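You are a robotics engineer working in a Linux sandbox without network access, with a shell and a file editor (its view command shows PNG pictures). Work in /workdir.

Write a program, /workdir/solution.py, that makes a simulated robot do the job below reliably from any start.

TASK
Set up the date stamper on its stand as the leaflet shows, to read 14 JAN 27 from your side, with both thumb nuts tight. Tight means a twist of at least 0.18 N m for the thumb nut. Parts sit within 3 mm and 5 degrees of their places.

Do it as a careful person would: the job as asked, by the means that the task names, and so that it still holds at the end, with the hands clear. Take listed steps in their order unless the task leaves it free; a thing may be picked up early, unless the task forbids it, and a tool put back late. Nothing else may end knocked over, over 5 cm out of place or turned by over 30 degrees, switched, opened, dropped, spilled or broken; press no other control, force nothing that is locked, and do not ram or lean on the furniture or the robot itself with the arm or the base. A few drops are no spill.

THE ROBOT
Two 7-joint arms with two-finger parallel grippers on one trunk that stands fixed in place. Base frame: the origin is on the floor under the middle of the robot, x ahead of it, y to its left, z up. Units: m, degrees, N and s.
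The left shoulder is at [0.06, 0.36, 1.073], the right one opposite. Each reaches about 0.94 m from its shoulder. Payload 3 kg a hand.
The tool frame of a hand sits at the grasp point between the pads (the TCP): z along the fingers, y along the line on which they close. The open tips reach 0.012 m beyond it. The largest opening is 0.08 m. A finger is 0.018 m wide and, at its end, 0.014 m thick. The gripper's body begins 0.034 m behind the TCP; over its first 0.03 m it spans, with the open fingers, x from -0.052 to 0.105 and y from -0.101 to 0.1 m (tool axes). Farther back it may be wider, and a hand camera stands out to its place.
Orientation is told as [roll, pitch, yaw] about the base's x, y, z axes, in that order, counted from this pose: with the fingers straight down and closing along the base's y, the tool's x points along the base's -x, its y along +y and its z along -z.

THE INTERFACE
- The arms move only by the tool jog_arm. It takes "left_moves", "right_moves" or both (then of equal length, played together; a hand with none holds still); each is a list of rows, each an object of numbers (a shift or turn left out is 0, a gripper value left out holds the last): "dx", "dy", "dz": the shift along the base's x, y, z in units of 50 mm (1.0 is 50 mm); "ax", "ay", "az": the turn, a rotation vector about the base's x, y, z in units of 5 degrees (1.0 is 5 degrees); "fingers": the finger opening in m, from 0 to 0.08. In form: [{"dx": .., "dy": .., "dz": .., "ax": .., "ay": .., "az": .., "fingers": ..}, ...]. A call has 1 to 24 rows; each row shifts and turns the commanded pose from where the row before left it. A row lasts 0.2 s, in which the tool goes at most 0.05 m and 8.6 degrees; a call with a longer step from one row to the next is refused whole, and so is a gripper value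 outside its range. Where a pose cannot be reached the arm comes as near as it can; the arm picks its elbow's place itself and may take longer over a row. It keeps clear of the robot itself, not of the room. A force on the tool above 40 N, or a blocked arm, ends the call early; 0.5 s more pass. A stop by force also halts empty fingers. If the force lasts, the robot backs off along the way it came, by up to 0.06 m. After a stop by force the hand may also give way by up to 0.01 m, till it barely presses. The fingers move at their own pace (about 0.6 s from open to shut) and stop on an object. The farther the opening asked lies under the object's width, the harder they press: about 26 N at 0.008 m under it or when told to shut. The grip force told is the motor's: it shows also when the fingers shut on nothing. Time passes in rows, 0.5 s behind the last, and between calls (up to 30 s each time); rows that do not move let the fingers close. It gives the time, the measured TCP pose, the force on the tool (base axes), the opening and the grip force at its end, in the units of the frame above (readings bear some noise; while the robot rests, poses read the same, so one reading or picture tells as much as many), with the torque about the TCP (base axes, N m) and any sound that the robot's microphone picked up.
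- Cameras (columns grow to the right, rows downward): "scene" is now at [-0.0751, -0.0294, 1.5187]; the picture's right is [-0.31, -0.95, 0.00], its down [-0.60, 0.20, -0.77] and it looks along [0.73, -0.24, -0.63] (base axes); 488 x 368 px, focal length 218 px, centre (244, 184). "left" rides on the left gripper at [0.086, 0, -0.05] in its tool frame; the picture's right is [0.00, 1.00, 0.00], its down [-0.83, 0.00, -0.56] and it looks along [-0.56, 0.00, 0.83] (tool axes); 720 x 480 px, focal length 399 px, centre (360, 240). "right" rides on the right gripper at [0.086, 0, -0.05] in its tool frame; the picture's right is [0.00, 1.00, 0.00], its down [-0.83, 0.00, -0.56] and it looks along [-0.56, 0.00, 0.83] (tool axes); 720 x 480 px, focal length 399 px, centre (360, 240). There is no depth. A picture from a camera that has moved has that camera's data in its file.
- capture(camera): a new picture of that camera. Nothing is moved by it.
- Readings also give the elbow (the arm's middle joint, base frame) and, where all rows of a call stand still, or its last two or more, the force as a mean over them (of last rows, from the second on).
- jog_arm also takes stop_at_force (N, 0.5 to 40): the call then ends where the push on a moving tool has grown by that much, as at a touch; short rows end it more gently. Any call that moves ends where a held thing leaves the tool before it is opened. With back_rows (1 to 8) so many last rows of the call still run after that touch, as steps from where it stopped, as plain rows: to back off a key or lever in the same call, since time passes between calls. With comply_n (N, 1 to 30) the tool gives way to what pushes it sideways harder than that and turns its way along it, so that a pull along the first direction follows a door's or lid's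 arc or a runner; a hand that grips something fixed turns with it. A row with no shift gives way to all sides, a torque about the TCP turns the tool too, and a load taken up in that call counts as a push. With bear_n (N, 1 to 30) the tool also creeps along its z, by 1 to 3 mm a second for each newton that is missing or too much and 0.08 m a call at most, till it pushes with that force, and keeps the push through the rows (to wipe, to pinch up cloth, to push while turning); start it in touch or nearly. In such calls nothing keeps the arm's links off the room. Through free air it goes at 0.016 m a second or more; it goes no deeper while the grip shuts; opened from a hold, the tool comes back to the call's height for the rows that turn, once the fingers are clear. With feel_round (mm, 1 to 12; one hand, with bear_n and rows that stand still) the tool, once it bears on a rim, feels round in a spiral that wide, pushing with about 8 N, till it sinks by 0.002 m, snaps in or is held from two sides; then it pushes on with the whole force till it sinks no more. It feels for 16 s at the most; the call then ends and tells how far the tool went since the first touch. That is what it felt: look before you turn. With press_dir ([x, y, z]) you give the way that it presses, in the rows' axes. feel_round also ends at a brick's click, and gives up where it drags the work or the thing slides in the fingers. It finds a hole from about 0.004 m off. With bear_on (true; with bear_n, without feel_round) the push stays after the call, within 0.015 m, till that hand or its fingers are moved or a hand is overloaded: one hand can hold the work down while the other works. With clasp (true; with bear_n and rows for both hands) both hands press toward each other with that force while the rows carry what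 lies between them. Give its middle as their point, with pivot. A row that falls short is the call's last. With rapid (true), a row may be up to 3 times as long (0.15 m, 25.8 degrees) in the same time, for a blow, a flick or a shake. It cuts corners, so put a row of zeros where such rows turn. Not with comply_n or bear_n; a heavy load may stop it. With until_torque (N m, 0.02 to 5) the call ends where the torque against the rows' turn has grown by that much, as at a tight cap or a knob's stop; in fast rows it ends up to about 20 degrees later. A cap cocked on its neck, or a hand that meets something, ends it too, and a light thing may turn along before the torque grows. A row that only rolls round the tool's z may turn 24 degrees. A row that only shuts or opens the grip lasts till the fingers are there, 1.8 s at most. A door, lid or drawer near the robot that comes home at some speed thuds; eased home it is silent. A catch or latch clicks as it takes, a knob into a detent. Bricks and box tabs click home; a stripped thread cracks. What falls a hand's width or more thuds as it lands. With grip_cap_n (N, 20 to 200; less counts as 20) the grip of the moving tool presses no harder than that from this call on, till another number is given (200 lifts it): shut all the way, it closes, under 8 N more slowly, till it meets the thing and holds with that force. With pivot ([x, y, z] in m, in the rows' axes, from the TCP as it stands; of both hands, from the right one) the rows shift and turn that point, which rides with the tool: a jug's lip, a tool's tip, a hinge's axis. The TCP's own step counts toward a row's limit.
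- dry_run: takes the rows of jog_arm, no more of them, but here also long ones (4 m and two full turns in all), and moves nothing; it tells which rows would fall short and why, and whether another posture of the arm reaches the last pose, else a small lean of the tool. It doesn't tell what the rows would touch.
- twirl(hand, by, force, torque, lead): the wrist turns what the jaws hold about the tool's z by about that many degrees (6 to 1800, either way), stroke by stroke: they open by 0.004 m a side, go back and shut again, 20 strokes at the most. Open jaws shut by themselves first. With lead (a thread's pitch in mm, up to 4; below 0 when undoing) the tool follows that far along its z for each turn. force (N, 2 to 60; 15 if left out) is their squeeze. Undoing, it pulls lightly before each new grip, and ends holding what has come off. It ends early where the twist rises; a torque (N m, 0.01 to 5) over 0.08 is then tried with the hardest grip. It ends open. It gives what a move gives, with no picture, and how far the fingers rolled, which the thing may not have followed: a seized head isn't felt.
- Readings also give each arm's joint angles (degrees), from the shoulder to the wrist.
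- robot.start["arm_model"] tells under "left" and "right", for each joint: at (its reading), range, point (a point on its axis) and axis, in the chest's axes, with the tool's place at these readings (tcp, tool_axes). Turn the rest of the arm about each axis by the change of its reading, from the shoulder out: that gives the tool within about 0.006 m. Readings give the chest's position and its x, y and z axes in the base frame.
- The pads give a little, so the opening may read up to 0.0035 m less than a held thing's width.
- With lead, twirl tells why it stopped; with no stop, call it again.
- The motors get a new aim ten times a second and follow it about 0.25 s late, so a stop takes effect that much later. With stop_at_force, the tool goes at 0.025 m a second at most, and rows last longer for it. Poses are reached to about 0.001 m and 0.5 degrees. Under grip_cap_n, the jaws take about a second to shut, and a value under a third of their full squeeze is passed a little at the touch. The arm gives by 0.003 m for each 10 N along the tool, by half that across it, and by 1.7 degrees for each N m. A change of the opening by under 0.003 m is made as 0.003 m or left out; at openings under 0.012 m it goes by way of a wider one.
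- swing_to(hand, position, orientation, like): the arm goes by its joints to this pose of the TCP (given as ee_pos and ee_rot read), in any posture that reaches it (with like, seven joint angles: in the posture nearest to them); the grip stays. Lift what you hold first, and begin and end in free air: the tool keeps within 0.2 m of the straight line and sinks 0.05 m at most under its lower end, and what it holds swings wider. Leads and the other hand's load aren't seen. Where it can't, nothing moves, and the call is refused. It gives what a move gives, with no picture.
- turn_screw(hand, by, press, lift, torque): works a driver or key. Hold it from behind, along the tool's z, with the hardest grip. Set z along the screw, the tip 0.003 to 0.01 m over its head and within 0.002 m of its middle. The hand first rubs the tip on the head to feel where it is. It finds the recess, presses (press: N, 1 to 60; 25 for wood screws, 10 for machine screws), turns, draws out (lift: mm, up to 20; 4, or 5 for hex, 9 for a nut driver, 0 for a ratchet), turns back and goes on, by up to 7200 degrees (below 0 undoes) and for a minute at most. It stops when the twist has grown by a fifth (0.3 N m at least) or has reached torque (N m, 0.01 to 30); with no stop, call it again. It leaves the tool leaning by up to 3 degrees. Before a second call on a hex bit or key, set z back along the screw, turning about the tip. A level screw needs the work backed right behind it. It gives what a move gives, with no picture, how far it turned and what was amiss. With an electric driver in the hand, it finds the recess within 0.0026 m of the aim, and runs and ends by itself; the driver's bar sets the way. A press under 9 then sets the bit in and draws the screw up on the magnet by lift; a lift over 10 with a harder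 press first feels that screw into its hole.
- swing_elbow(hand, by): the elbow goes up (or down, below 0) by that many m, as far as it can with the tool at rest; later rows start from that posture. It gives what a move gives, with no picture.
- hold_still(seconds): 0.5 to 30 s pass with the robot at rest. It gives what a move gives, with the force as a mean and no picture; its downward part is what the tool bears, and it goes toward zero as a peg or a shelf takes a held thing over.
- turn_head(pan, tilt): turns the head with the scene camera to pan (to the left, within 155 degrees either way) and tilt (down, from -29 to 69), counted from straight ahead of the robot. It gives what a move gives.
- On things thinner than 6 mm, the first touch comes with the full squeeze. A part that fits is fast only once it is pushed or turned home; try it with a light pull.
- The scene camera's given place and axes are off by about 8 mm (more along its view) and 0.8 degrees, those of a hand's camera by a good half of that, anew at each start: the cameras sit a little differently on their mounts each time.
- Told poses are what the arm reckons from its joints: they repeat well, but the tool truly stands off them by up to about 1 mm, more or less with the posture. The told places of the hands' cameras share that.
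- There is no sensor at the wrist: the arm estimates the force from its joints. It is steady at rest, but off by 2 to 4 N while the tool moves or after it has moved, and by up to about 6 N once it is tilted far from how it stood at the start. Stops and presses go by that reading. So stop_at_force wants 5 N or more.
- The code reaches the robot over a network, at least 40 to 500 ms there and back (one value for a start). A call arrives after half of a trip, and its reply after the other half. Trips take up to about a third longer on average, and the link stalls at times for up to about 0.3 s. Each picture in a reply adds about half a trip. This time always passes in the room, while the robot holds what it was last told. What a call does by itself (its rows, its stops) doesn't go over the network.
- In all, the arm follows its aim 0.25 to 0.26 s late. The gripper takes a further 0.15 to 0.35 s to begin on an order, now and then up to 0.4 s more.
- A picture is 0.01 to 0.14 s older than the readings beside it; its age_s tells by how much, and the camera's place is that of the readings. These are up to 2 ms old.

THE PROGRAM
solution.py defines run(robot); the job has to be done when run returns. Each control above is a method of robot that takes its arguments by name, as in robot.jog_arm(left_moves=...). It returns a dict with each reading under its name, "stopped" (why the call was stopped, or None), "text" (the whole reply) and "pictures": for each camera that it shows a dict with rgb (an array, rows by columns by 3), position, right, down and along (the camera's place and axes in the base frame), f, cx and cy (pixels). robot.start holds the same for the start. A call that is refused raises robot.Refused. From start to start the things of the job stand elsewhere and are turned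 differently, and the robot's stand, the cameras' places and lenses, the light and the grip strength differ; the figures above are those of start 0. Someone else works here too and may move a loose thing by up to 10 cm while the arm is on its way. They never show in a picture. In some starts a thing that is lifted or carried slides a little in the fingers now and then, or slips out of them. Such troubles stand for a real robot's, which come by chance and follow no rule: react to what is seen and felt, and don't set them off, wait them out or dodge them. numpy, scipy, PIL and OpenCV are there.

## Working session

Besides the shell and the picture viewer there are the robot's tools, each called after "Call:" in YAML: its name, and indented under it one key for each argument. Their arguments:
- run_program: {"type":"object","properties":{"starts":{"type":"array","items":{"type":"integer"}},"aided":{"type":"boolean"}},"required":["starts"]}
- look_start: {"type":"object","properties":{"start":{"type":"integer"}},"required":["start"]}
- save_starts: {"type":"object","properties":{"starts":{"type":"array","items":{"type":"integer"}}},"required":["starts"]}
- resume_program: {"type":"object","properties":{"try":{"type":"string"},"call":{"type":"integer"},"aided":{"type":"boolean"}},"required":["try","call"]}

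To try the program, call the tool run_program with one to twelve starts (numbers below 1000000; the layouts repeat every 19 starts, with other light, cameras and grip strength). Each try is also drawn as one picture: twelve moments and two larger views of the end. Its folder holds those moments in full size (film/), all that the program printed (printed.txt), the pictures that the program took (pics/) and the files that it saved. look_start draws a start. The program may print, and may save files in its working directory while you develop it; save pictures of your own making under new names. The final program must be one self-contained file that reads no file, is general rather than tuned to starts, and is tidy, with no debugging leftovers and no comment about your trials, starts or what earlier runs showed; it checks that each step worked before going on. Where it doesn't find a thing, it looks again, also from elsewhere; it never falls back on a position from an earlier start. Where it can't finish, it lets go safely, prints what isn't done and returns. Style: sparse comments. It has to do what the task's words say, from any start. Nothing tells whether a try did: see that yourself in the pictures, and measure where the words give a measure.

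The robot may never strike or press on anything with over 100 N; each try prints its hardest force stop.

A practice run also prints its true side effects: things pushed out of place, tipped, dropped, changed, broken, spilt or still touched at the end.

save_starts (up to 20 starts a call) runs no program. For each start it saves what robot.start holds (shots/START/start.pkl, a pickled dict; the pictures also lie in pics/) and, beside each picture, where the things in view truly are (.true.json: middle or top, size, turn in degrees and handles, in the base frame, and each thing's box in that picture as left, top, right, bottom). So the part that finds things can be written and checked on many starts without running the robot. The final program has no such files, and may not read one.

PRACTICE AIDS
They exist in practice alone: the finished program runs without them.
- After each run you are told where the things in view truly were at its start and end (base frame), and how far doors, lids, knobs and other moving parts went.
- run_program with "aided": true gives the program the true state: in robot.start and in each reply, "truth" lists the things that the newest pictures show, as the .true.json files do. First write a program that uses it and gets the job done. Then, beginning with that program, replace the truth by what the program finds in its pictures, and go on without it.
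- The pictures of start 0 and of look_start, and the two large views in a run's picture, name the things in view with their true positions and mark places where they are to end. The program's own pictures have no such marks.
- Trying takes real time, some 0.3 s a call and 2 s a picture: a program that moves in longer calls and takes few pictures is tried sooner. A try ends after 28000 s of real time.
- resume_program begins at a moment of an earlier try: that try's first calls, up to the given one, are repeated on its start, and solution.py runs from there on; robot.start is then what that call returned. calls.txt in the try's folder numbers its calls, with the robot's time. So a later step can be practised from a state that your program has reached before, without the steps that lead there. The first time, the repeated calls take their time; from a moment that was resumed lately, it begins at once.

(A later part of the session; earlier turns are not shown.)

View /workdir/runs/049_start99/film.png

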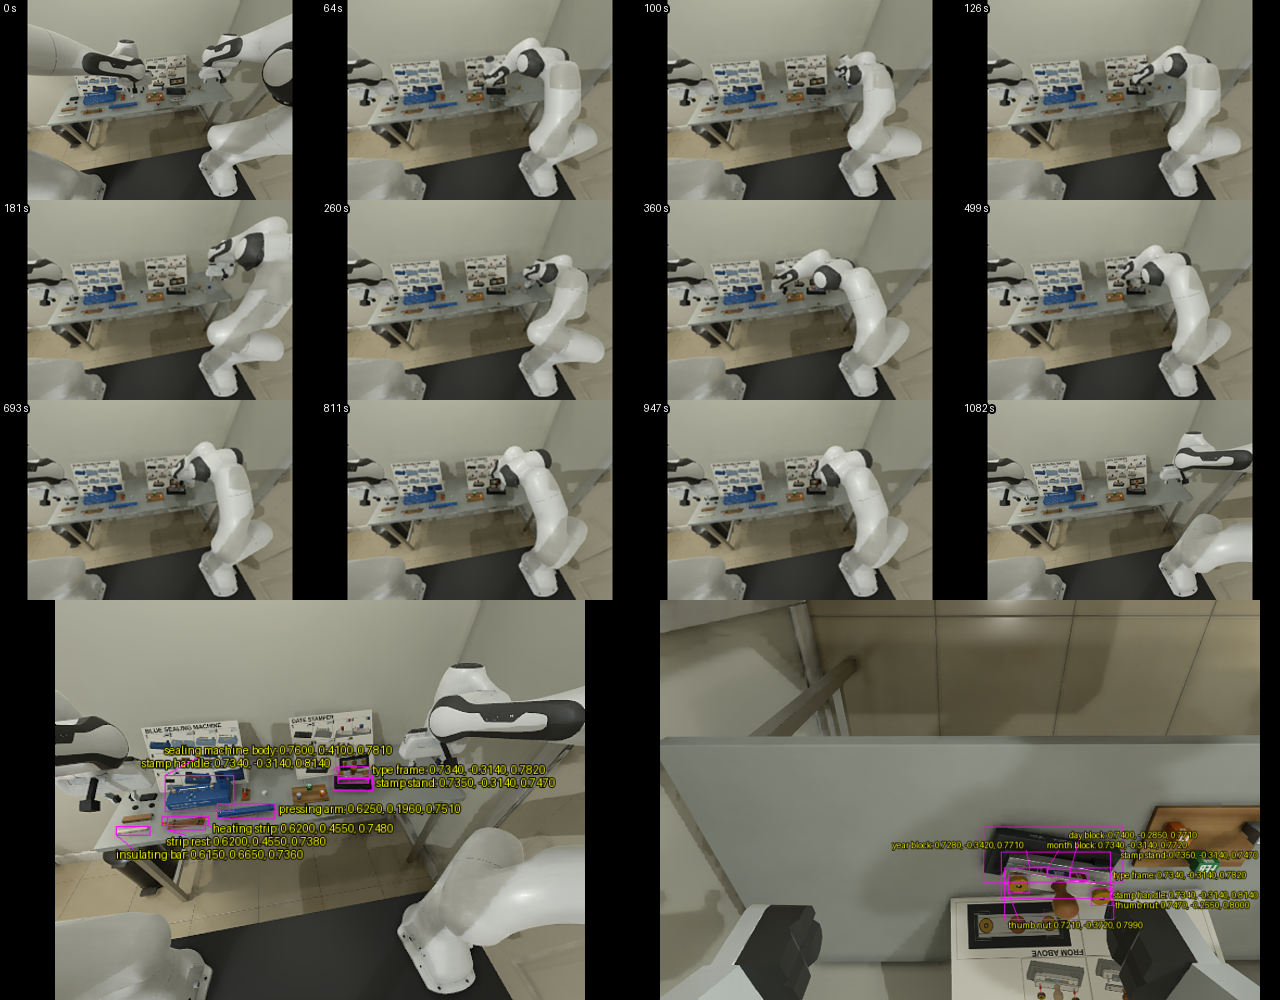

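```bash
cd /workdir/work; wc -l src/*.py; cat src/e_scene.py
```

```text
  180 src/a_geom.py
  111 src/b_parts.py
  172 src/c_fit.py
  181 src/d_find.py
  258 src/e_scene.py
  267 src/f_plan.py
  127 src/g_hand.py
  496 src/h_job.py
 1792 total


# ---------------------------------------------------------------- the scene

KINDS = {'leaflet': LEAFLET, 'stand': STAND, 'board': BOARD, 'frame': FRAME, 'handle': HANDLE, 'day': DAY, 'month': MONTH,
         'first nut': NUT, 'second nut': NUT, 'spare day': SPARES[0], 'spare month': SPARES[1], 'year': YEAR,
         'spare year': SPARES[2]}
BLOCKS, NUTS = ('day', 'month', 'year'), ('first nut', 'second nut')

# In the leaflet's order: each part's base, its places on that, and its height over them where it first meets the base (mm).
Seat = collections.namedtuple('Seat', 'base places entry')
SEATS = {'frame': Seat('stand', [(0, 0, 29.7)], 6),
         **{name: Seat('frame', [(x, 0, -3.9)], 18) for name, x in zip(BLOCKS, (-29.5, 0, 29.5))},
         'handle': Seat('frame', [(0, 0, 27.2)], 17),
         **{name: Seat('frame', [(x, 0, 33.3) for x in STUDS], 11) for name in NUTS}}
THREAD_START = 6.3 * MM
WORKPLACE = np.array([(0.5, -0.84), (1.02, 0.17)])


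class Relief:
    """The height of the table and the things on it, cell by cell."""
    LOW, SIZE = np.array([0.2, -1.1]), (520, 780)
    POINTS = LOW + np.moveaxis(np.indices(SIZE), 0, -1) * CELL

    def __init__(self, table, solids, margin=0.0, clutter=None):
        self.z = np.full(self.SIZE, table, np.float32)
        if clutter is not None:
            self.z[clutter] += 45 * MM
        # To the left lies another workplace, which is kept clear of.
        self.z += (self.POINTS[..., 1] > 0.14) * np.clip(1.8 * (self.POINTS[..., 0] - 0.79), 0.02, 0.27)
        for shape, T in solids:
            points = apply(T, shape.cloud)
            np.maximum.at(self.z, self.cells(points), points[:, 2].astype(np.float32))
        self.z = grown(self.z, margin)

    @classmethod
    def cells(cls, points):
        return tuple(np.clip(((points[..., k] - cls.LOW[k]) / CELL + 0.5).astype(np.int32), 0, cls.SIZE[k] - 1) for k in (0, 1))

    def gap(self, points):
        return (points[..., 2] - self.z[self.cells(points)]).min(-1)


def grown(image, margin):
    size = 2 * int(round(margin / CELL)) + 1
    return cv2.dilate(image.astype(np.float32), cv2.getStructuringElement(cv2.MORPH_ELLIPSE, (size, size)))


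class Scene:
    def __init__(self):
        self.table, self.front = 0.73, 0.0
        self.bodies = {}
        self.doubted = []
        self.clutter = np.zeros(Relief.SIZE, bool)

    def solids(self, *without):
        return [body.solid for name, body in self.bodies.items() if name not in without]

    def without(self, *names):
        scene = copy.copy(self)
        scene.bodies = {name: body for name, body in self.bodies.items() if name not in names}
        return scene

    def relief(self, margin, *without, cautious=False):
        return Relief(self.table, self.solids(*without), margin, self.clutter if cautious else None)

    def goals(self, name, turns=None):
        """The poses in which a part counts as seated, with the date reading from the robot's side."""
        base = self.bodies[SEATS[name].base].T
        base = base @ pose(yaw=180) if base[1, 0] > 0 else base
        turns = turns or {FRAME: (0, 180), HANDLE: (0, 180), NUT: range(0, 360, 15)}.get(KINDS[name], (0,))
        goals = [base @ pose(np.multiply(place, MM), yaw=yaw) for place in SEATS[name].places for yaw in turns]
        return [T for T in goals if name not in NUTS or self.nut_on(T) in (name, None)]

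    def nut_on(self, seat):
        offsets = {name: self.bodies[name].middle - seat[:3, 3] for name in NUTS if name in self.bodies}
        near = [name for name, off in offsets.items() if np.linalg.norm(off[:2]) < 6 * MM]
        return min(near, key=lambda name: abs(offsets[name][2] - 9 * MM), default=None)

    def sits(self, name):
        base = SEATS[name].base
        if name not in self.bodies or base not in self.bodies or base in SEATS and not self.sits(base):
            return False
        T = self.bodies[name].T
        for goal in self.goals(name):
            off = (T - goal)[:3, 3]
            if name in NUTS:
                off[2] -= np.clip(off[2], 0, THREAD_START)
            if np.linalg.norm(off) < 2.8 * MM and angle_between(T, goal) < (11 if name in NUTS else 4):
                return True
        return False

    def lies_on_frame(self, name):
        x, y, z = apply(inverse(self.bodies['frame'].T), self.bodies[name].middle) / MM
        return abs(x) < 75 and abs(y) < 20 and 7 < z < 70

    def judged(self, name, T, views, slack=3.0, floor=None, known=False):
        """The thing fitted to the views from about T on: level as it is, or askew where that is clearly better.

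        A known thing is judged by its edges alone, since glare may hide its colour and lettering."""
        kind, others = KINDS[name], self.solids(name)
        body = fitted(Body(kind, T), views, others, LONG if known and kind.long else FLAT, slack, pose(yaw=heading(T[:, 0])))
        colour = 1.0 if known else colouring(body, views, others)
        if body.score * max(colour, 0.5 * (kind.ink is not None)) < 0.6 * LIKELY:
            return Body(kind, T, 0.0)
        if floor is not None:
            askew = fitted(body, views, others, ASKEW, slack=2)
            if askew.score > body.score + 0.1 and floor.gap(apply(askew.T, kind.shape.skin)) < 2 * MM:
                body = max(body, askew, key=lambda fit: credit(fit, views, others))
        body, lettering = read(body, views, others)
        body.score *= lettering > 0 if known else max(colour * lettering, 4 * (lettering - 1.05))
        return body

    def confirm(self, name, views, slack=3.0, askew=False, known=True):
        """Corrects the pose of a thing, and of what sits on it, if it shows about where it is believed to be."""
        old = self.bodies[name]
        floor = self.relief(0, name) if askew else None
        starts = [old.T @ pose((x * MM, 0, 0)) for x in ((0, -6, 6) if old.kind.long and not known else (0,))]
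        body = max((self.judged(name, T, views, slack, floor, known) for T in starts), key=lambda body: body.score)
        log('    confirm', name, body.score, (body.T - old.T)[:3, 3] / MM, angle_between(body.T, old.T))  #dbg
        if body.score < (LIKELY if known else SURE):
            return False
        if name in ('stand', 'frame') and angle_between(body.T, old.T) < 20:
            for part in [part for part in SEATS if self.sits(part)]:
                self.bodies[part] = Body(KINDS[part], body.T @ inverse(old.T) @ self.bodies[part].T)
        self.bodies[name] = body
        return True

    def search(self, name, sweep, hints=(), plainly=False):
        """Looks for a thing at the hinted poses, then all over: plainly standing on the table, or however it can lie."""
        kind, floor, found = KINDS[name], self.relief(0, name), []
        ground = floor.z[Relief.cells(sweep.points)]
        bases = (BOARD, STAND, FRAME, HANDLE) if name in SEATS else (BOARD,) if kind in SPARES else ()
        levels = [self.table] + [body.T[2, 3] + body.kind.shape.boxes[0, 2, 1] for other, body in self.bodies.items()
                                 if body.kind in bases and other != name]

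        def merit(body):
            return body.score * 0.8 ** sum(np.linalg.norm(body.middle - p) < 6 * MM for p in self.doubted)

        def weigh(poses):
            bodies = [self.judged(name, T, sweep.views, 8 if kind is LEAFLET else 3, None if plainly else floor) for T in poses]
            found.extend(body for body in bodies if body.score)
            likely = [body for body in bodies if body.score >= LIKELY and not self.overlaps(body, name)]
            return max([best, *likely], key=lambda body: merit(body) + 0.01 * (body is best))

        def certain():
            return merit(best) > (SURE + 0.1 if tilt_of(best.T) > 5 and name in SEATS else SURE)

        best = Body(kind, np.eye(4), 0.0)
        best = weigh(hints)
        for (rest, period), z in list(itertools.product(kind.rests, levels))[:1 if plainly else None]:
            allowed = grown(abs(ground - z) < 2 * MM, 4 * MM) * (sweep.points[..., 0] > self.front)
            yaws = np.arange(-120, -60, 1.5) if kind is LEAFLET else np.arange(0, period, min(12, 0.17 / kind.shape.radius))
            if allowed.any() and not certain():
                best = weigh(T for _, T in sweep.guesses(kind, rest, yaws, z, allowed, 8))
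        suspects = list(found) if name in SEATS and not plainly and not certain() else []
        for _ in range(3):
            if suspects:
                suspect = max(suspects, key=merit)
                best = weigh(self.leaning_poses(name, suspect, sweep.views, floor))
                suspects = [b for b in suspects if np.linalg.norm(b.middle - suspect.middle) > 25 * MM and merit(best) < SURE]
        self.bodies.pop(name, None)
        if best.score:
            self.bodies[name] = Body(kind, best.T, merit(best))

    def leaning_poses(self, name, suspect, views, floor):
        """Poses near a rough find in which the thing would lean on something."""
        kind, middle, views = suspect.kind, suspect.middle[:2], views_of(suspect, views, 5)
        sweep = Sweep(views, middle - 0.03, middle + 0.03)
        yaws = heading(suspect.T[:, 0]) + np.r_[-12:13:2, 168:193:2] if kind.long else range(0, 360, 15)
        top = min(floor.z[Relief.cells(sweep.points)].max(), self.table + 0.06)
        guesses = [guess for z in np.arange(self.table, top + 2 * MM, 7 * MM) for rest in kind.leanings()
                   for guess in sweep.guesses(kind, rest, yaws, z, 1, 1)]
        poses = [fitted(Body(kind, T), views, self.solids(name), ASKEW).T for _, T in sorted(guesses, key=lambda g: -g[0])[:30]]
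        return [T for T in poses if floor.gap(apply(T, kind.shape.skin)) < 2.5 * MM]

    def overlaps(self, body, name):
        points = apply(body.T, np.r_[body.kind.shape.skin, body.kind.paint])
        others = self.solids(name)
        depths = np.max([self.table - points[:, 2], *[-shape.distance(apply(inverse(T), points)) for shape, T in others]], 0)
        return (depths.max() > 3 * MM or np.mean(depths > 1.2 * MM) > 0.2
                or any(np.linalg.norm(apply(T, shape.middle) - body.middle) < 8 * MM for shape, T in others))

    def take_stock(self, views, held=None):
        """Keeps the things that still show where they were, and searches for the others."""
        sweep, known = Sweep(views, *WORKPLACE), dict(self.bodies)
        covered = [name for name in BLOCKS if self.sits(name)]
        for name in known:
            doubted = any(np.linalg.norm(known[name].middle - p) < 6 * MM for p in self.doubted)
            if name == held or doubted or not self.confirm(name, views, known=False):
                del self.bodies[name]
        for name in KINDS:
            if name in covered and self.sits('handle'):
                self.bodies[name] = Body(KINDS[name], self.goals(name)[0])
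            if name in self.bodies or name == held:
                continue
            hints = [known[name].T] if name in known else []
            if name in SEATS and SEATS[name].base in self.bodies and known:
                heights = np.linspace(0, THREAD_START, 4) if name in NUTS else [0]
                hints += [shifted(T, z * UP) for T in self.goals(name, (0,)) for z in heights]
            self.search(name, sweep, hints)
        self.find_clutter(sweep)

    def find_front(self, sweep):
        across = sweep.level('edges', self.table)[0, BORDER:-BORDER, BORDER:-BORDER].mean(1)
        self.front = sweep.low[0] + CELL * across[:int(0.17 / CELL)].argmin()

    def find_clutter(self, sweep):
        """Marks what has not the table's colour and is none of the known things."""
        plain = sweep.level('grey', self.table)[0, BORDER:-BORDER, BORDER:-BORDER] > 0.2
        self.clutter[Relief.cells(sweep.points)] = ndimage.binary_opening(~plain, iterations=3)
        self.clutter &= (self.relief(14 * MM).z < self.table + MM) & (Relief.POINTS[..., 0] > self.front + 0.01)

    def free_spots(self, name, near, shoulders, count=5):
        """Roomy places on the table, well within reach, to put a thing down."""
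        points = Relief.POINTS
        free = (self.relief(0, name, cautious=True).z < self.table + MM) & (points[..., 0] > self.front + 0.01)
        free &= points[..., 1] > WORKPLACE[0, 1] + 0.08
        room = ndimage.distance_transform_edt(free) * CELL
        merit = np.minimum(room, KINDS[name].shape.radius + 0.03)
        merit += 0.15 * np.minimum(points[..., 0] - self.front, 0.15) - 0.02 * np.linalg.norm(points - near[:2], axis=2)
        merit[room < 0.025] = -1
        for shoulder in shoulders:
            merit[np.linalg.norm(points - shoulder[:2], axis=2) > (0.74 if shoulder[1] < 0 else 0.84)] = -1
        spots = []
        while len(spots) < count and merit.max() > -1:
            spots.append(points[np.unravel_index(merit.argmax(), merit.shape)])
            merit[np.linalg.norm(points - spots[-1], axis=2) < 0.06] = -1
        return spots


def calibrate(scene, views, pads, x):
    """Fits the camera's seat, the table's height and the things' places to all views at once."""
    names = [name for name in scene.bodies if name != 'leaflet']
    sets = [(k, view.edges(*scene.bodies[name].solid, scene.solids(name)))
            for k, name in enumerate(names) for view in views_of(scene.bodies[name], views, 5)]
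    sets = [(k, edges) for k, edges in sets if len(edges.points) > 8]

    def places(x):
        return [nudged(scene.bodies[name].T, (dx, dy, x[6], 0, 0, yaw)) for name, (dx, dy, yaw) in zip(names, x[7:].reshape(-1, 3))]

    def transforms(x):
        camera, bodies = inverse(nudged(CAMERA_MOUNT, x)), places(x)
        return [camera] + [camera @ inverse(edges.view.tool) @ bodies[k] for k, edges in sets]

    x = align([pads] + [edges for _, edges in sets], transforms, np.r_[x, np.zeros(1 + 3 * len(names))],
              MOUNT_SPREADS + [5] + [3] * 3 * len(names), (3, 2, 1.5, 1, 1))
    for name, T in zip(names, places(x)):
        scene.bodies[name].T = T
    scene.table += x[6] * MM
    return nudged(CAMERA_MOUNT, x)


def table_colour(views, table):
    grid = np.stack(np.meshgrid(np.arange(0.6, 0.8, 0.01), np.arange(-0.75, 0.1, 0.01), [table]), -1).reshape(-1, 3)
    colours = np.vstack([v.sample(v.project(grid[v.visible(grid, v.own_bodies())])) for v in views])
    light = colours.mean(1, keepdims=True) + 1
    return np.median(colours / light, 0) * np.median(light)
```

```bash
cd /workdir/work; cat src/f_plan.py
```

```text
# ---------------------------------------------------------------- planning grasps

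FINGER = Shape(plain=[(-9.5, 9.5, 0, 15, -6, 12), (-10, 10, 3, 21, -14, -6), (-11, 11, 6, 29, -34, -14)]).surface(6 * MM)
PALM = Shape(plain=[(-24, 24, -103, 103, -46, -34), (-33, 33, -103, 103, -80, -46), (-54, -33, -16, 16, -82, -42),
                    (66, 111, -21, 21, -77, -38)]).surface(7 * MM)
PALM = PALM[(PALM[:, 2] > -0.076) & ((abs(PALM[:, 1]) < 0.102) | (PALM[:, 2] > -0.05))]
BALL = unit(np.array([p for p in itertools.product((-1, 0, 1), repeat=3) if p[2] < 0], float))
ANGLES, STEPS = np.arange(0, 360, 5), np.arange(-6, 7)
LEAST_GAP = 5 * MM


class Arm:
    """What an arm can reach, and how far its hand stays from things."""

    def __init__(self, side):
        self.side, self.sign = side, 1 if side == 'left' else -1
        self.shoulder = np.array([0.06, 0.36 * self.sign, 1.073])
        self.shunned = []

    def wrist(self, tools):
        z = tools[..., :3, 2]
        behind = tools[..., :3, 3] - 0.207 * z
        inward = self.shoulder - behind
        return behind + 0.088 * unit(inward - (inward * z).sum(-1, keepdims=True) * z)

    def twist(self, tools):
        """About how far the last joint stands from the middle of its range."""
        inward = self.wrist(tools) - tools[..., :3, 3]
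        return wrap(heading([(inward * tools[..., :3, k]).sum(-1) for k in (0, 1)]) + 45 * self.sign)

    def angles(self, tool):
        """The tool's lean from straight down as a rotation vector, and its yaw within the range of the last joint."""
        lean = unit(np.cross(-UP, tool[:3, 2])) * (180 - tilt_of(tool))
        rough = heading(tool[:3, 3] - self.shoulder) - 45 * self.sign + self.twist(tool)
        yaw = heading(Rotation.from_rotvec(-lean, degrees=True).apply(tool[:3, 1])) - 90
        return np.r_[lean, rough + wrap(yaw - rough)]

    def strain(self, tools):
        """0 where a pose is easily reached, growing toward the arm's limits and endless beyond."""
        stretch, off = np.linalg.norm(self.wrist(tools) - self.shoulder, axis=-1), abs(self.twist(tools))
        strain = np.maximum(stretch - 0.695, 0) / 0.006 + np.maximum(off - 135, 0) / 8
        strain[(stretch > 0.717) | (off > 157)] = np.inf
        for T, cost in self.shunned:
            strain[(abs(tools[:, :3, :3] - T[:3, :3]).max((1, 2)) < 0.13) & (abs(tools[:, :3, 3] - T[:3, 3]).max(1) < 0.03)] += cost
        return strain

    def gaps(self, tools, opening, reliefs, load=np.zeros((0, 3))):
        """For each relief and pose of the tool, by how much the hand and its load pass over."""
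        finger = FINGER + (0, opening / 2, 0)
        points = np.r_[PALM, finger, finger * (1, -1, 1), load].astype(np.float32)
        gaps = []
        for some in np.array_split(tools.astype(np.float32), len(tools) // 300 + 1):
            placed = points @ some[:, :3, :3].transpose(0, 2, 1) + some[:, None, :3, 3]
            placed = np.concatenate([placed, self.wrist(some)[:, None] + 0.07 * BALL], 1, dtype=np.float32)
            cells = Relief.cells(placed)
            gaps.append([(placed[..., 2] - relief.z[cells]).min(-1) for relief in reliefs])
        return np.concatenate(gaps, 1)

    def path(self, start, end, step=0.045, turn_step=8.0):
        """Poses from start (left out) to end, turning the way that the wrist allows."""
        a, b = [np.r_[T[:3, 3], self.angles(T)] for T in (start, end)]
        count = max(np.linalg.norm((b - a)[:3]) / step, 1.15 * np.linalg.norm((b - a)[3:]) / turn_step, 1)
        poses = []
        for x in np.linspace(a, b, int(np.ceil(count)) + 1)[1:]:
            T = pose(x[:3], yaw=x[6]) @ TOOL_DOWN
            T[:3, :3] = Rotation.from_rotvec(x[3:6], degrees=True).as_matrix() @ T[:3, :3]
            poses.append(T)
        return poses

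    def free_arc(self, point, opening, relief):
        """The upright tool at that point, turned so that it can roll far clockwise, and by how many degrees."""
        tools = np.array([pose(point, yaw=-yaw) @ TOOL_DOWN for yaw in ANGLES])
        free = np.isfinite(self.strain(tools)) & (abs(self.twist(tools)) < 145) & (self.gaps(tools, opening, [relief])[0] > 4.5 * MM)
        runs = [np.argmin(np.roll(free, -k)) for k in range(len(free))]
        arc = min(5 * (max(runs) - 1), 180)
        return tools[(np.argmax(runs) + (max(runs) - 1 - arc // 5) // 2) % len(tools)], arc


# A line on which the fingers may close, in a thing's frame (mm, degrees). `final` is the cost of assembling the thing
# held so from straight above; `aside` is how far the line passes from the pads' middle.
Axis = collections.namedtuple('Axis', 'point width yaw final roll aside', defaults=(0, np.inf, 0, 0))


class Grasps:
    """Poses of the tool in a thing's frame: all round each axis, and set back from it."""

    def __init__(self, setback, axes):
        rows = [(pose(np.multiply(axis.point, MM), roll=axis.roll, yaw=axis.yaw) @ TOOL_DOWN @ pose(yaw=flip) @ pose(pitch=angle)
                 @ pose((axis.aside * MM, 0, -setback * MM)), axis.width * MM, np.inf if angle else axis.final, abs(axis.aside))
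                for axis in axes for flip in (0, 180) for angle in ANGLES]
        self.poses, self.widths, self.final, self.risks = map(np.array, zip(*rows))

    def costs(self, arm, places, reliefs, front):
        """The cost of each grasp on the thing at each of the places."""
        tools = np.array(places)[:, None] @ self.poses
        costs = np.full(tools.shape[:2], np.inf)
        usable = (tools[..., 2, 2] < -0.4) & (abs(tools[..., 2, 1]) < 0.55)
        if usable.any():
            costs[usable] = arm.strain(tools[usable]) + np.degrees(np.arccos(np.clip(-tools[usable][:, 2, 2], -1, 1))) / 15
        # What slips out near the table's edge, or out of fingers that point to it, may fall to the floor.
        costs += np.clip(5 - (tools[..., 0, 3] + 0.12 * tools[..., 0, 2] - front) / 0.03, 0, 10) + self.risks
        for width in np.unique(self.widths):
            chosen = np.isfinite(costs) & (self.widths == width)
            if chosen.any():
                tight, wide = arm.gaps(tools[chosen], width + 2 * LEAST_GAP, reliefs)
                costs[chosen] += np.where(tight > 1.2 * MM, 2 * (wide < 0) + np.clip(1 - tight / 0.005, 0, 1), np.inf)
        return costs

    def turned(self, steps):
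        """For each grasp, the one that lies so many steps farther round its axis."""
        return np.roll(np.arange(len(self.poses)).reshape(-1, len(ANGLES)), -steps, 1).ravel()


def block_grasps(length):
    return Grasps(7.4, [Axis((0, 0, 24.6), 20.7, final=0), Axis((0, 0, 24.6), length, 90),
                        Axis((0, 0, 18), 20.7), Axis((0, 0, 15.5), 31, roll=90)])


GRASPS = {
    FRAME: Grasps(8, [Axis((x, 0, z), 40, final=abs(x) / 8 + z - 7) for x in (0, -15, 15, -30, 30) for z in (7, 10, 12.5)]),
    DAY: block_grasps(21.6), MONTH: block_grasps(30.7), YEAR: block_grasps(21.6),
    HANDLE: Grasps(5, [Axis((0, 0, 40), 31.6, yaw, abs(yaw - 90) / 45) for yaw in range(0, 180, 10)]),
    NUT: Grasps(9.1, [Axis((0, 0, 8.4), 26, yaw, 0) for yaw in range(0, 180, 15)] + [Axis((0, 0, 6.2), 12.4, roll=90)]
                + [Axis((0, 0, 6.6), 26, yaw, aside=aside) for yaw in range(0, 180, 30) for aside in (-6, 6)])}
HOLDS = {FRAME: [(0, 0, 7), *[(x, 0, 34) for x in STUDS]], HANDLE: [(0, 0, 40), (-45, 0, 3), (45, 0, 3)]}
# A move without a place only brings a part into the open; one without a width drags it there.
Move = collections.namedtuple('Move', 'cost arm grasp width place tool final')


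def resting_places(scene, name, arms, rests, relief, elsewhere):
    shape, places = KINDS[name].shape, []
    middle = scene.bodies[name].middle
    spots = [middle[:2], *scene.free_spots(name, middle, [arm.shoulder for arm in arms], 4)]
    spots = [spot for spot in spots if not elsewhere or np.linalg.norm(spot - middle[:2]) > 0.06]
    for spot, (rest, period), half in itertools.product(spots, rests, (0, 180)):
        if period == 360 or not half:
            rest = rest @ pose(yaw=half)
            rest = shifted(rest, (*-apply(rest, shape.middle)[:2], 0))
            places += [pose((*spot, scene.table), yaw=yaw) @ rest for yaw in range(0, 360, 30)]
    skins = [apply(T, shape.skin) for T in places]
    return [T for T, skin in zip(places, skins) if relief.gap(skin) > -MM and skin[:, 0].min() > scene.front]


def leeway_of(kind, T):
    """From how many degrees off a thing that is let go settles into that rest."""
    on_side = 45 < tilt_of(T) < 135
    if kind is NUT:
        return 15 if on_side else 30
    return 30 if on_side and kind.ink is not None else 10


def plan_move(scene, name, goals, main, helper):
    """The next move that brings a part to a goal, by way of other places where it must. With no goals, any roomy place will do."""
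    body = scene.bodies[name]
    grasps = GRASPS[body.kind]
    reliefs = scene.relief(2 * MM, name), scene.relief(8 * MM, name, cautious=True)
    costs = functools.partial(grasps.costs, reliefs=reliefs, front=scene.front)
    here = {arm: costs(arm, [body.T])[0] for arm in (main, helper)}
    there = costs(main, goals) + grasps.final if goals else grasps.final[None]
    total = here[main] + there
    if goals and np.isfinite(total).any():
        k, g = np.unravel_index(total.argmin(), total.shape)
        return Move(total.min(), main, grasps.poses[g], grasps.widths[g], goals[k], goals[k] @ grasps.poses[g], True)
    turned = np.array([grasps.turned(steps) for steps in STEPS])
    for rests in body.kind.rests[:1], body.kind.rests:
        moves = []
        for arm in main, helper:
            places = np.isfinite(here[arm]).any() and resting_places(scene, name, {main, arm}, rests, reliefs[1], not goals)
            if not places:
                continue
            taking = costs(main, places)
            limits = [leeway_of(body.kind, T) for T in places]
            settling = np.where(5 * abs(STEPS[:, None]) <= limits, 2 * abs(STEPS[:, None]), np.inf)
            onward = there.min(0)
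            for giver in main, main, arm:
                leaving = taking if giver is main else costs(giver, places) + 3
                via = leaving[:, turned].swapaxes(0, 1) + (settling + (taking + onward).min(1) + 10)[..., None]
                onward = np.minimum(onward, via.min((0, 1)))
            away = [np.linalg.norm(apply(T, body.kind.shape.middle)[:2] - body.middle[:2]) > 10 * MM for T in places]
            total = via + here[arm] + 4 * np.array(away)[:, None]
            steps, k, g = np.unravel_index(total.argmin(), total.shape)
            tool = places[k] @ grasps.poses[turned[steps, g]]
            moves.append(Move(total.min(), arm, grasps.poses[g], grasps.widths[g], places[k], tool, False))
        if any(np.isfinite(move.cost) for move in moves):
            return min(moves, key=lambda move: move.cost)
    return None


def plan_rescue(scene, name, arms):
    """Any grip that gets hold of a part that is hemmed in, even one that turns it as the fingers close."""
    body = scene.bodies[name]
    cloud, axes = apply(body.T, body.kind.shape.cloud) / MM, []
    holds = apply(body.T, np.multiply(HOLDS[body.kind], MM)) if body.kind in HOLDS else body.middle[None]
    for hold, yaw, rise in itertools.product(holds / MM, range(0, 180, 10), (0, 4)):
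        x, y, z = ((cloud - hold) @ turn(yaw=yaw)).T
        y = y[(abs(x) < 12) & (abs(y) < 45) & (z > rise - 8)]
        if len(y) and np.ptp(y) < 52:
            point = hold + turn(yaw=yaw) @ (0, (y.min() + y.max()) / 2, rise)
            axes += [Axis(point, 3 * np.ceil(np.ptp(y) / 3), yaw, aside=aside) for aside in (0, -5, 5)]
    grasps = Grasps(5, axes)
    reliefs = scene.relief(2 * MM), scene.relief(8 * MM, name, cautious=True)
    for arm in arms:
        costs = grasps.costs(arm, [np.eye(4)], reliefs, scene.front)[0]
        costs += (grasps.widths + np.linalg.norm(grasps.poses[:, :2, 3] - body.middle[:2], axis=1)) / 0.004
        tool = grasps.poses[costs.argmin()]
        if np.isfinite(costs.min()):
            return Move(costs.min(), arm, inverse(body.T) @ tool, grasps.widths[costs.argmin()], None, tool, False)
    return None


def fingertip_poses(points):
    """Poses of the shut hand, upright and leaning, that bring its lowest edge onto one of the points."""
    tools = []
    for lean in 0, 12, 24, 36, 48:
        for way, yaw in itertools.product(range(0, 360, 30) if lean else [0], range(0, 360, 15)):
            tool = pose(yaw=way) @ pose(pitch=lean, yaw=yaw) @ TOOL_DOWN
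            tips = apply(tool, np.r_[FINGER, FINGER * (1, -1, 1)])
            tools.append(shifted(tool, -tips[tips[:, 2] < tips[:, 2].min() + MM].mean(0)))
    return np.array([pose(point) @ tools for point in points])


def plan_drag(scene, name, arms):
    """A way to slide a part into the open under the shut fingertips, where they find no room beside it."""
    body = scene.bodies[name]
    cloud, floor = apply(body.T, body.kind.shape.cloud), scene.relief(0, name)
    reliefs = scene.relief(2 * MM, name), scene.relief(8 * MM, name, cautious=True)
    shifts = [turn(yaw=yaw) @ (length, 0, 0) for yaw in range(0, 360, 10) for length in (0.015, 0.03, 0.05, 0.07)]
    shifts = [shift for shift in shifts if floor.gap(cloud + spread(0.1 * shift, shift, 4 * MM, True)[:, None]).min() > -2 * MM]
    if not shifts:
        return None
    merits = np.exp(-GRASPS[body.kind].costs(arms[0], [shifted(body.T, shift) for shift in shifts], reliefs, scene.front) / 5).sum(1)
    top = cloud[np.argmax(cloud[:, 2] - 0.8 * np.linalg.norm((cloud - body.middle)[:, :2], axis=1))]
    points = [top] + [top + turn(yaw=yaw) @ (6 * MM, 0, 0) for yaw in range(0, 360, 60)]
    tools = fingertip_poses(points)
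    efforts = (10 * (1 + tools[..., 2, 2]) + np.linalg.norm(points - top, axis=1)[:, None] / 0.003).ravel()
    tools = tools.reshape(-1, 4, 4)

    def costs(arm, tools):
        cost = arm.strain(tools)
        usable = np.isfinite(cost)
        cost[usable] += np.where(arm.gaps(tools[usable], 0, reliefs[:1])[0] > 3 * MM, 0, np.inf)
        return cost

    for arm in arms:
        first = efforts + costs(arm, tools)
        best = np.argsort(first)[:300]
        for k in np.argsort(-merits)[:20]:
            total = first[best] + np.max([costs(arm, pose(part * shifts[k]) @ tools[best]) for part in (0.25, 0.5, 0.75, 1)], 0)
            if merits[k] > 0 and np.isfinite(total).any():
                tool = tools[best[total.argmin()]]
                return Move(total.min(), arm, inverse(body.T) @ tool, 0, None, shifted(tool, shifts[k]), False)
    return None


def plan_any(scene, name, goals, arms):
    return plan_move(scene, name, goals, *arms) or plan_rescue(scene, name, arms) or plan_drag(scene, name, arms)


def in_the_way(scene, name, arms):
    """The loose parts that keep the hand from a part, the nearest first."""
    middle, goals = scene.bodies[name].middle, scene.goals(name)
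    gaps = {other: KINDS[other].shape.distance(apply(inverse(scene.bodies[other].T), [middle]))[0]
            for other in SEATS if other != name and not scene.sits(other)}
    near = sorted((other for other in gaps if gaps[other] < 0.13), key=gaps.get)
    return next((near[:n + 1] for n in range(len(near)) if plan_any(scene.without(*near[:n + 1]), name, goals, arms)), [])
```

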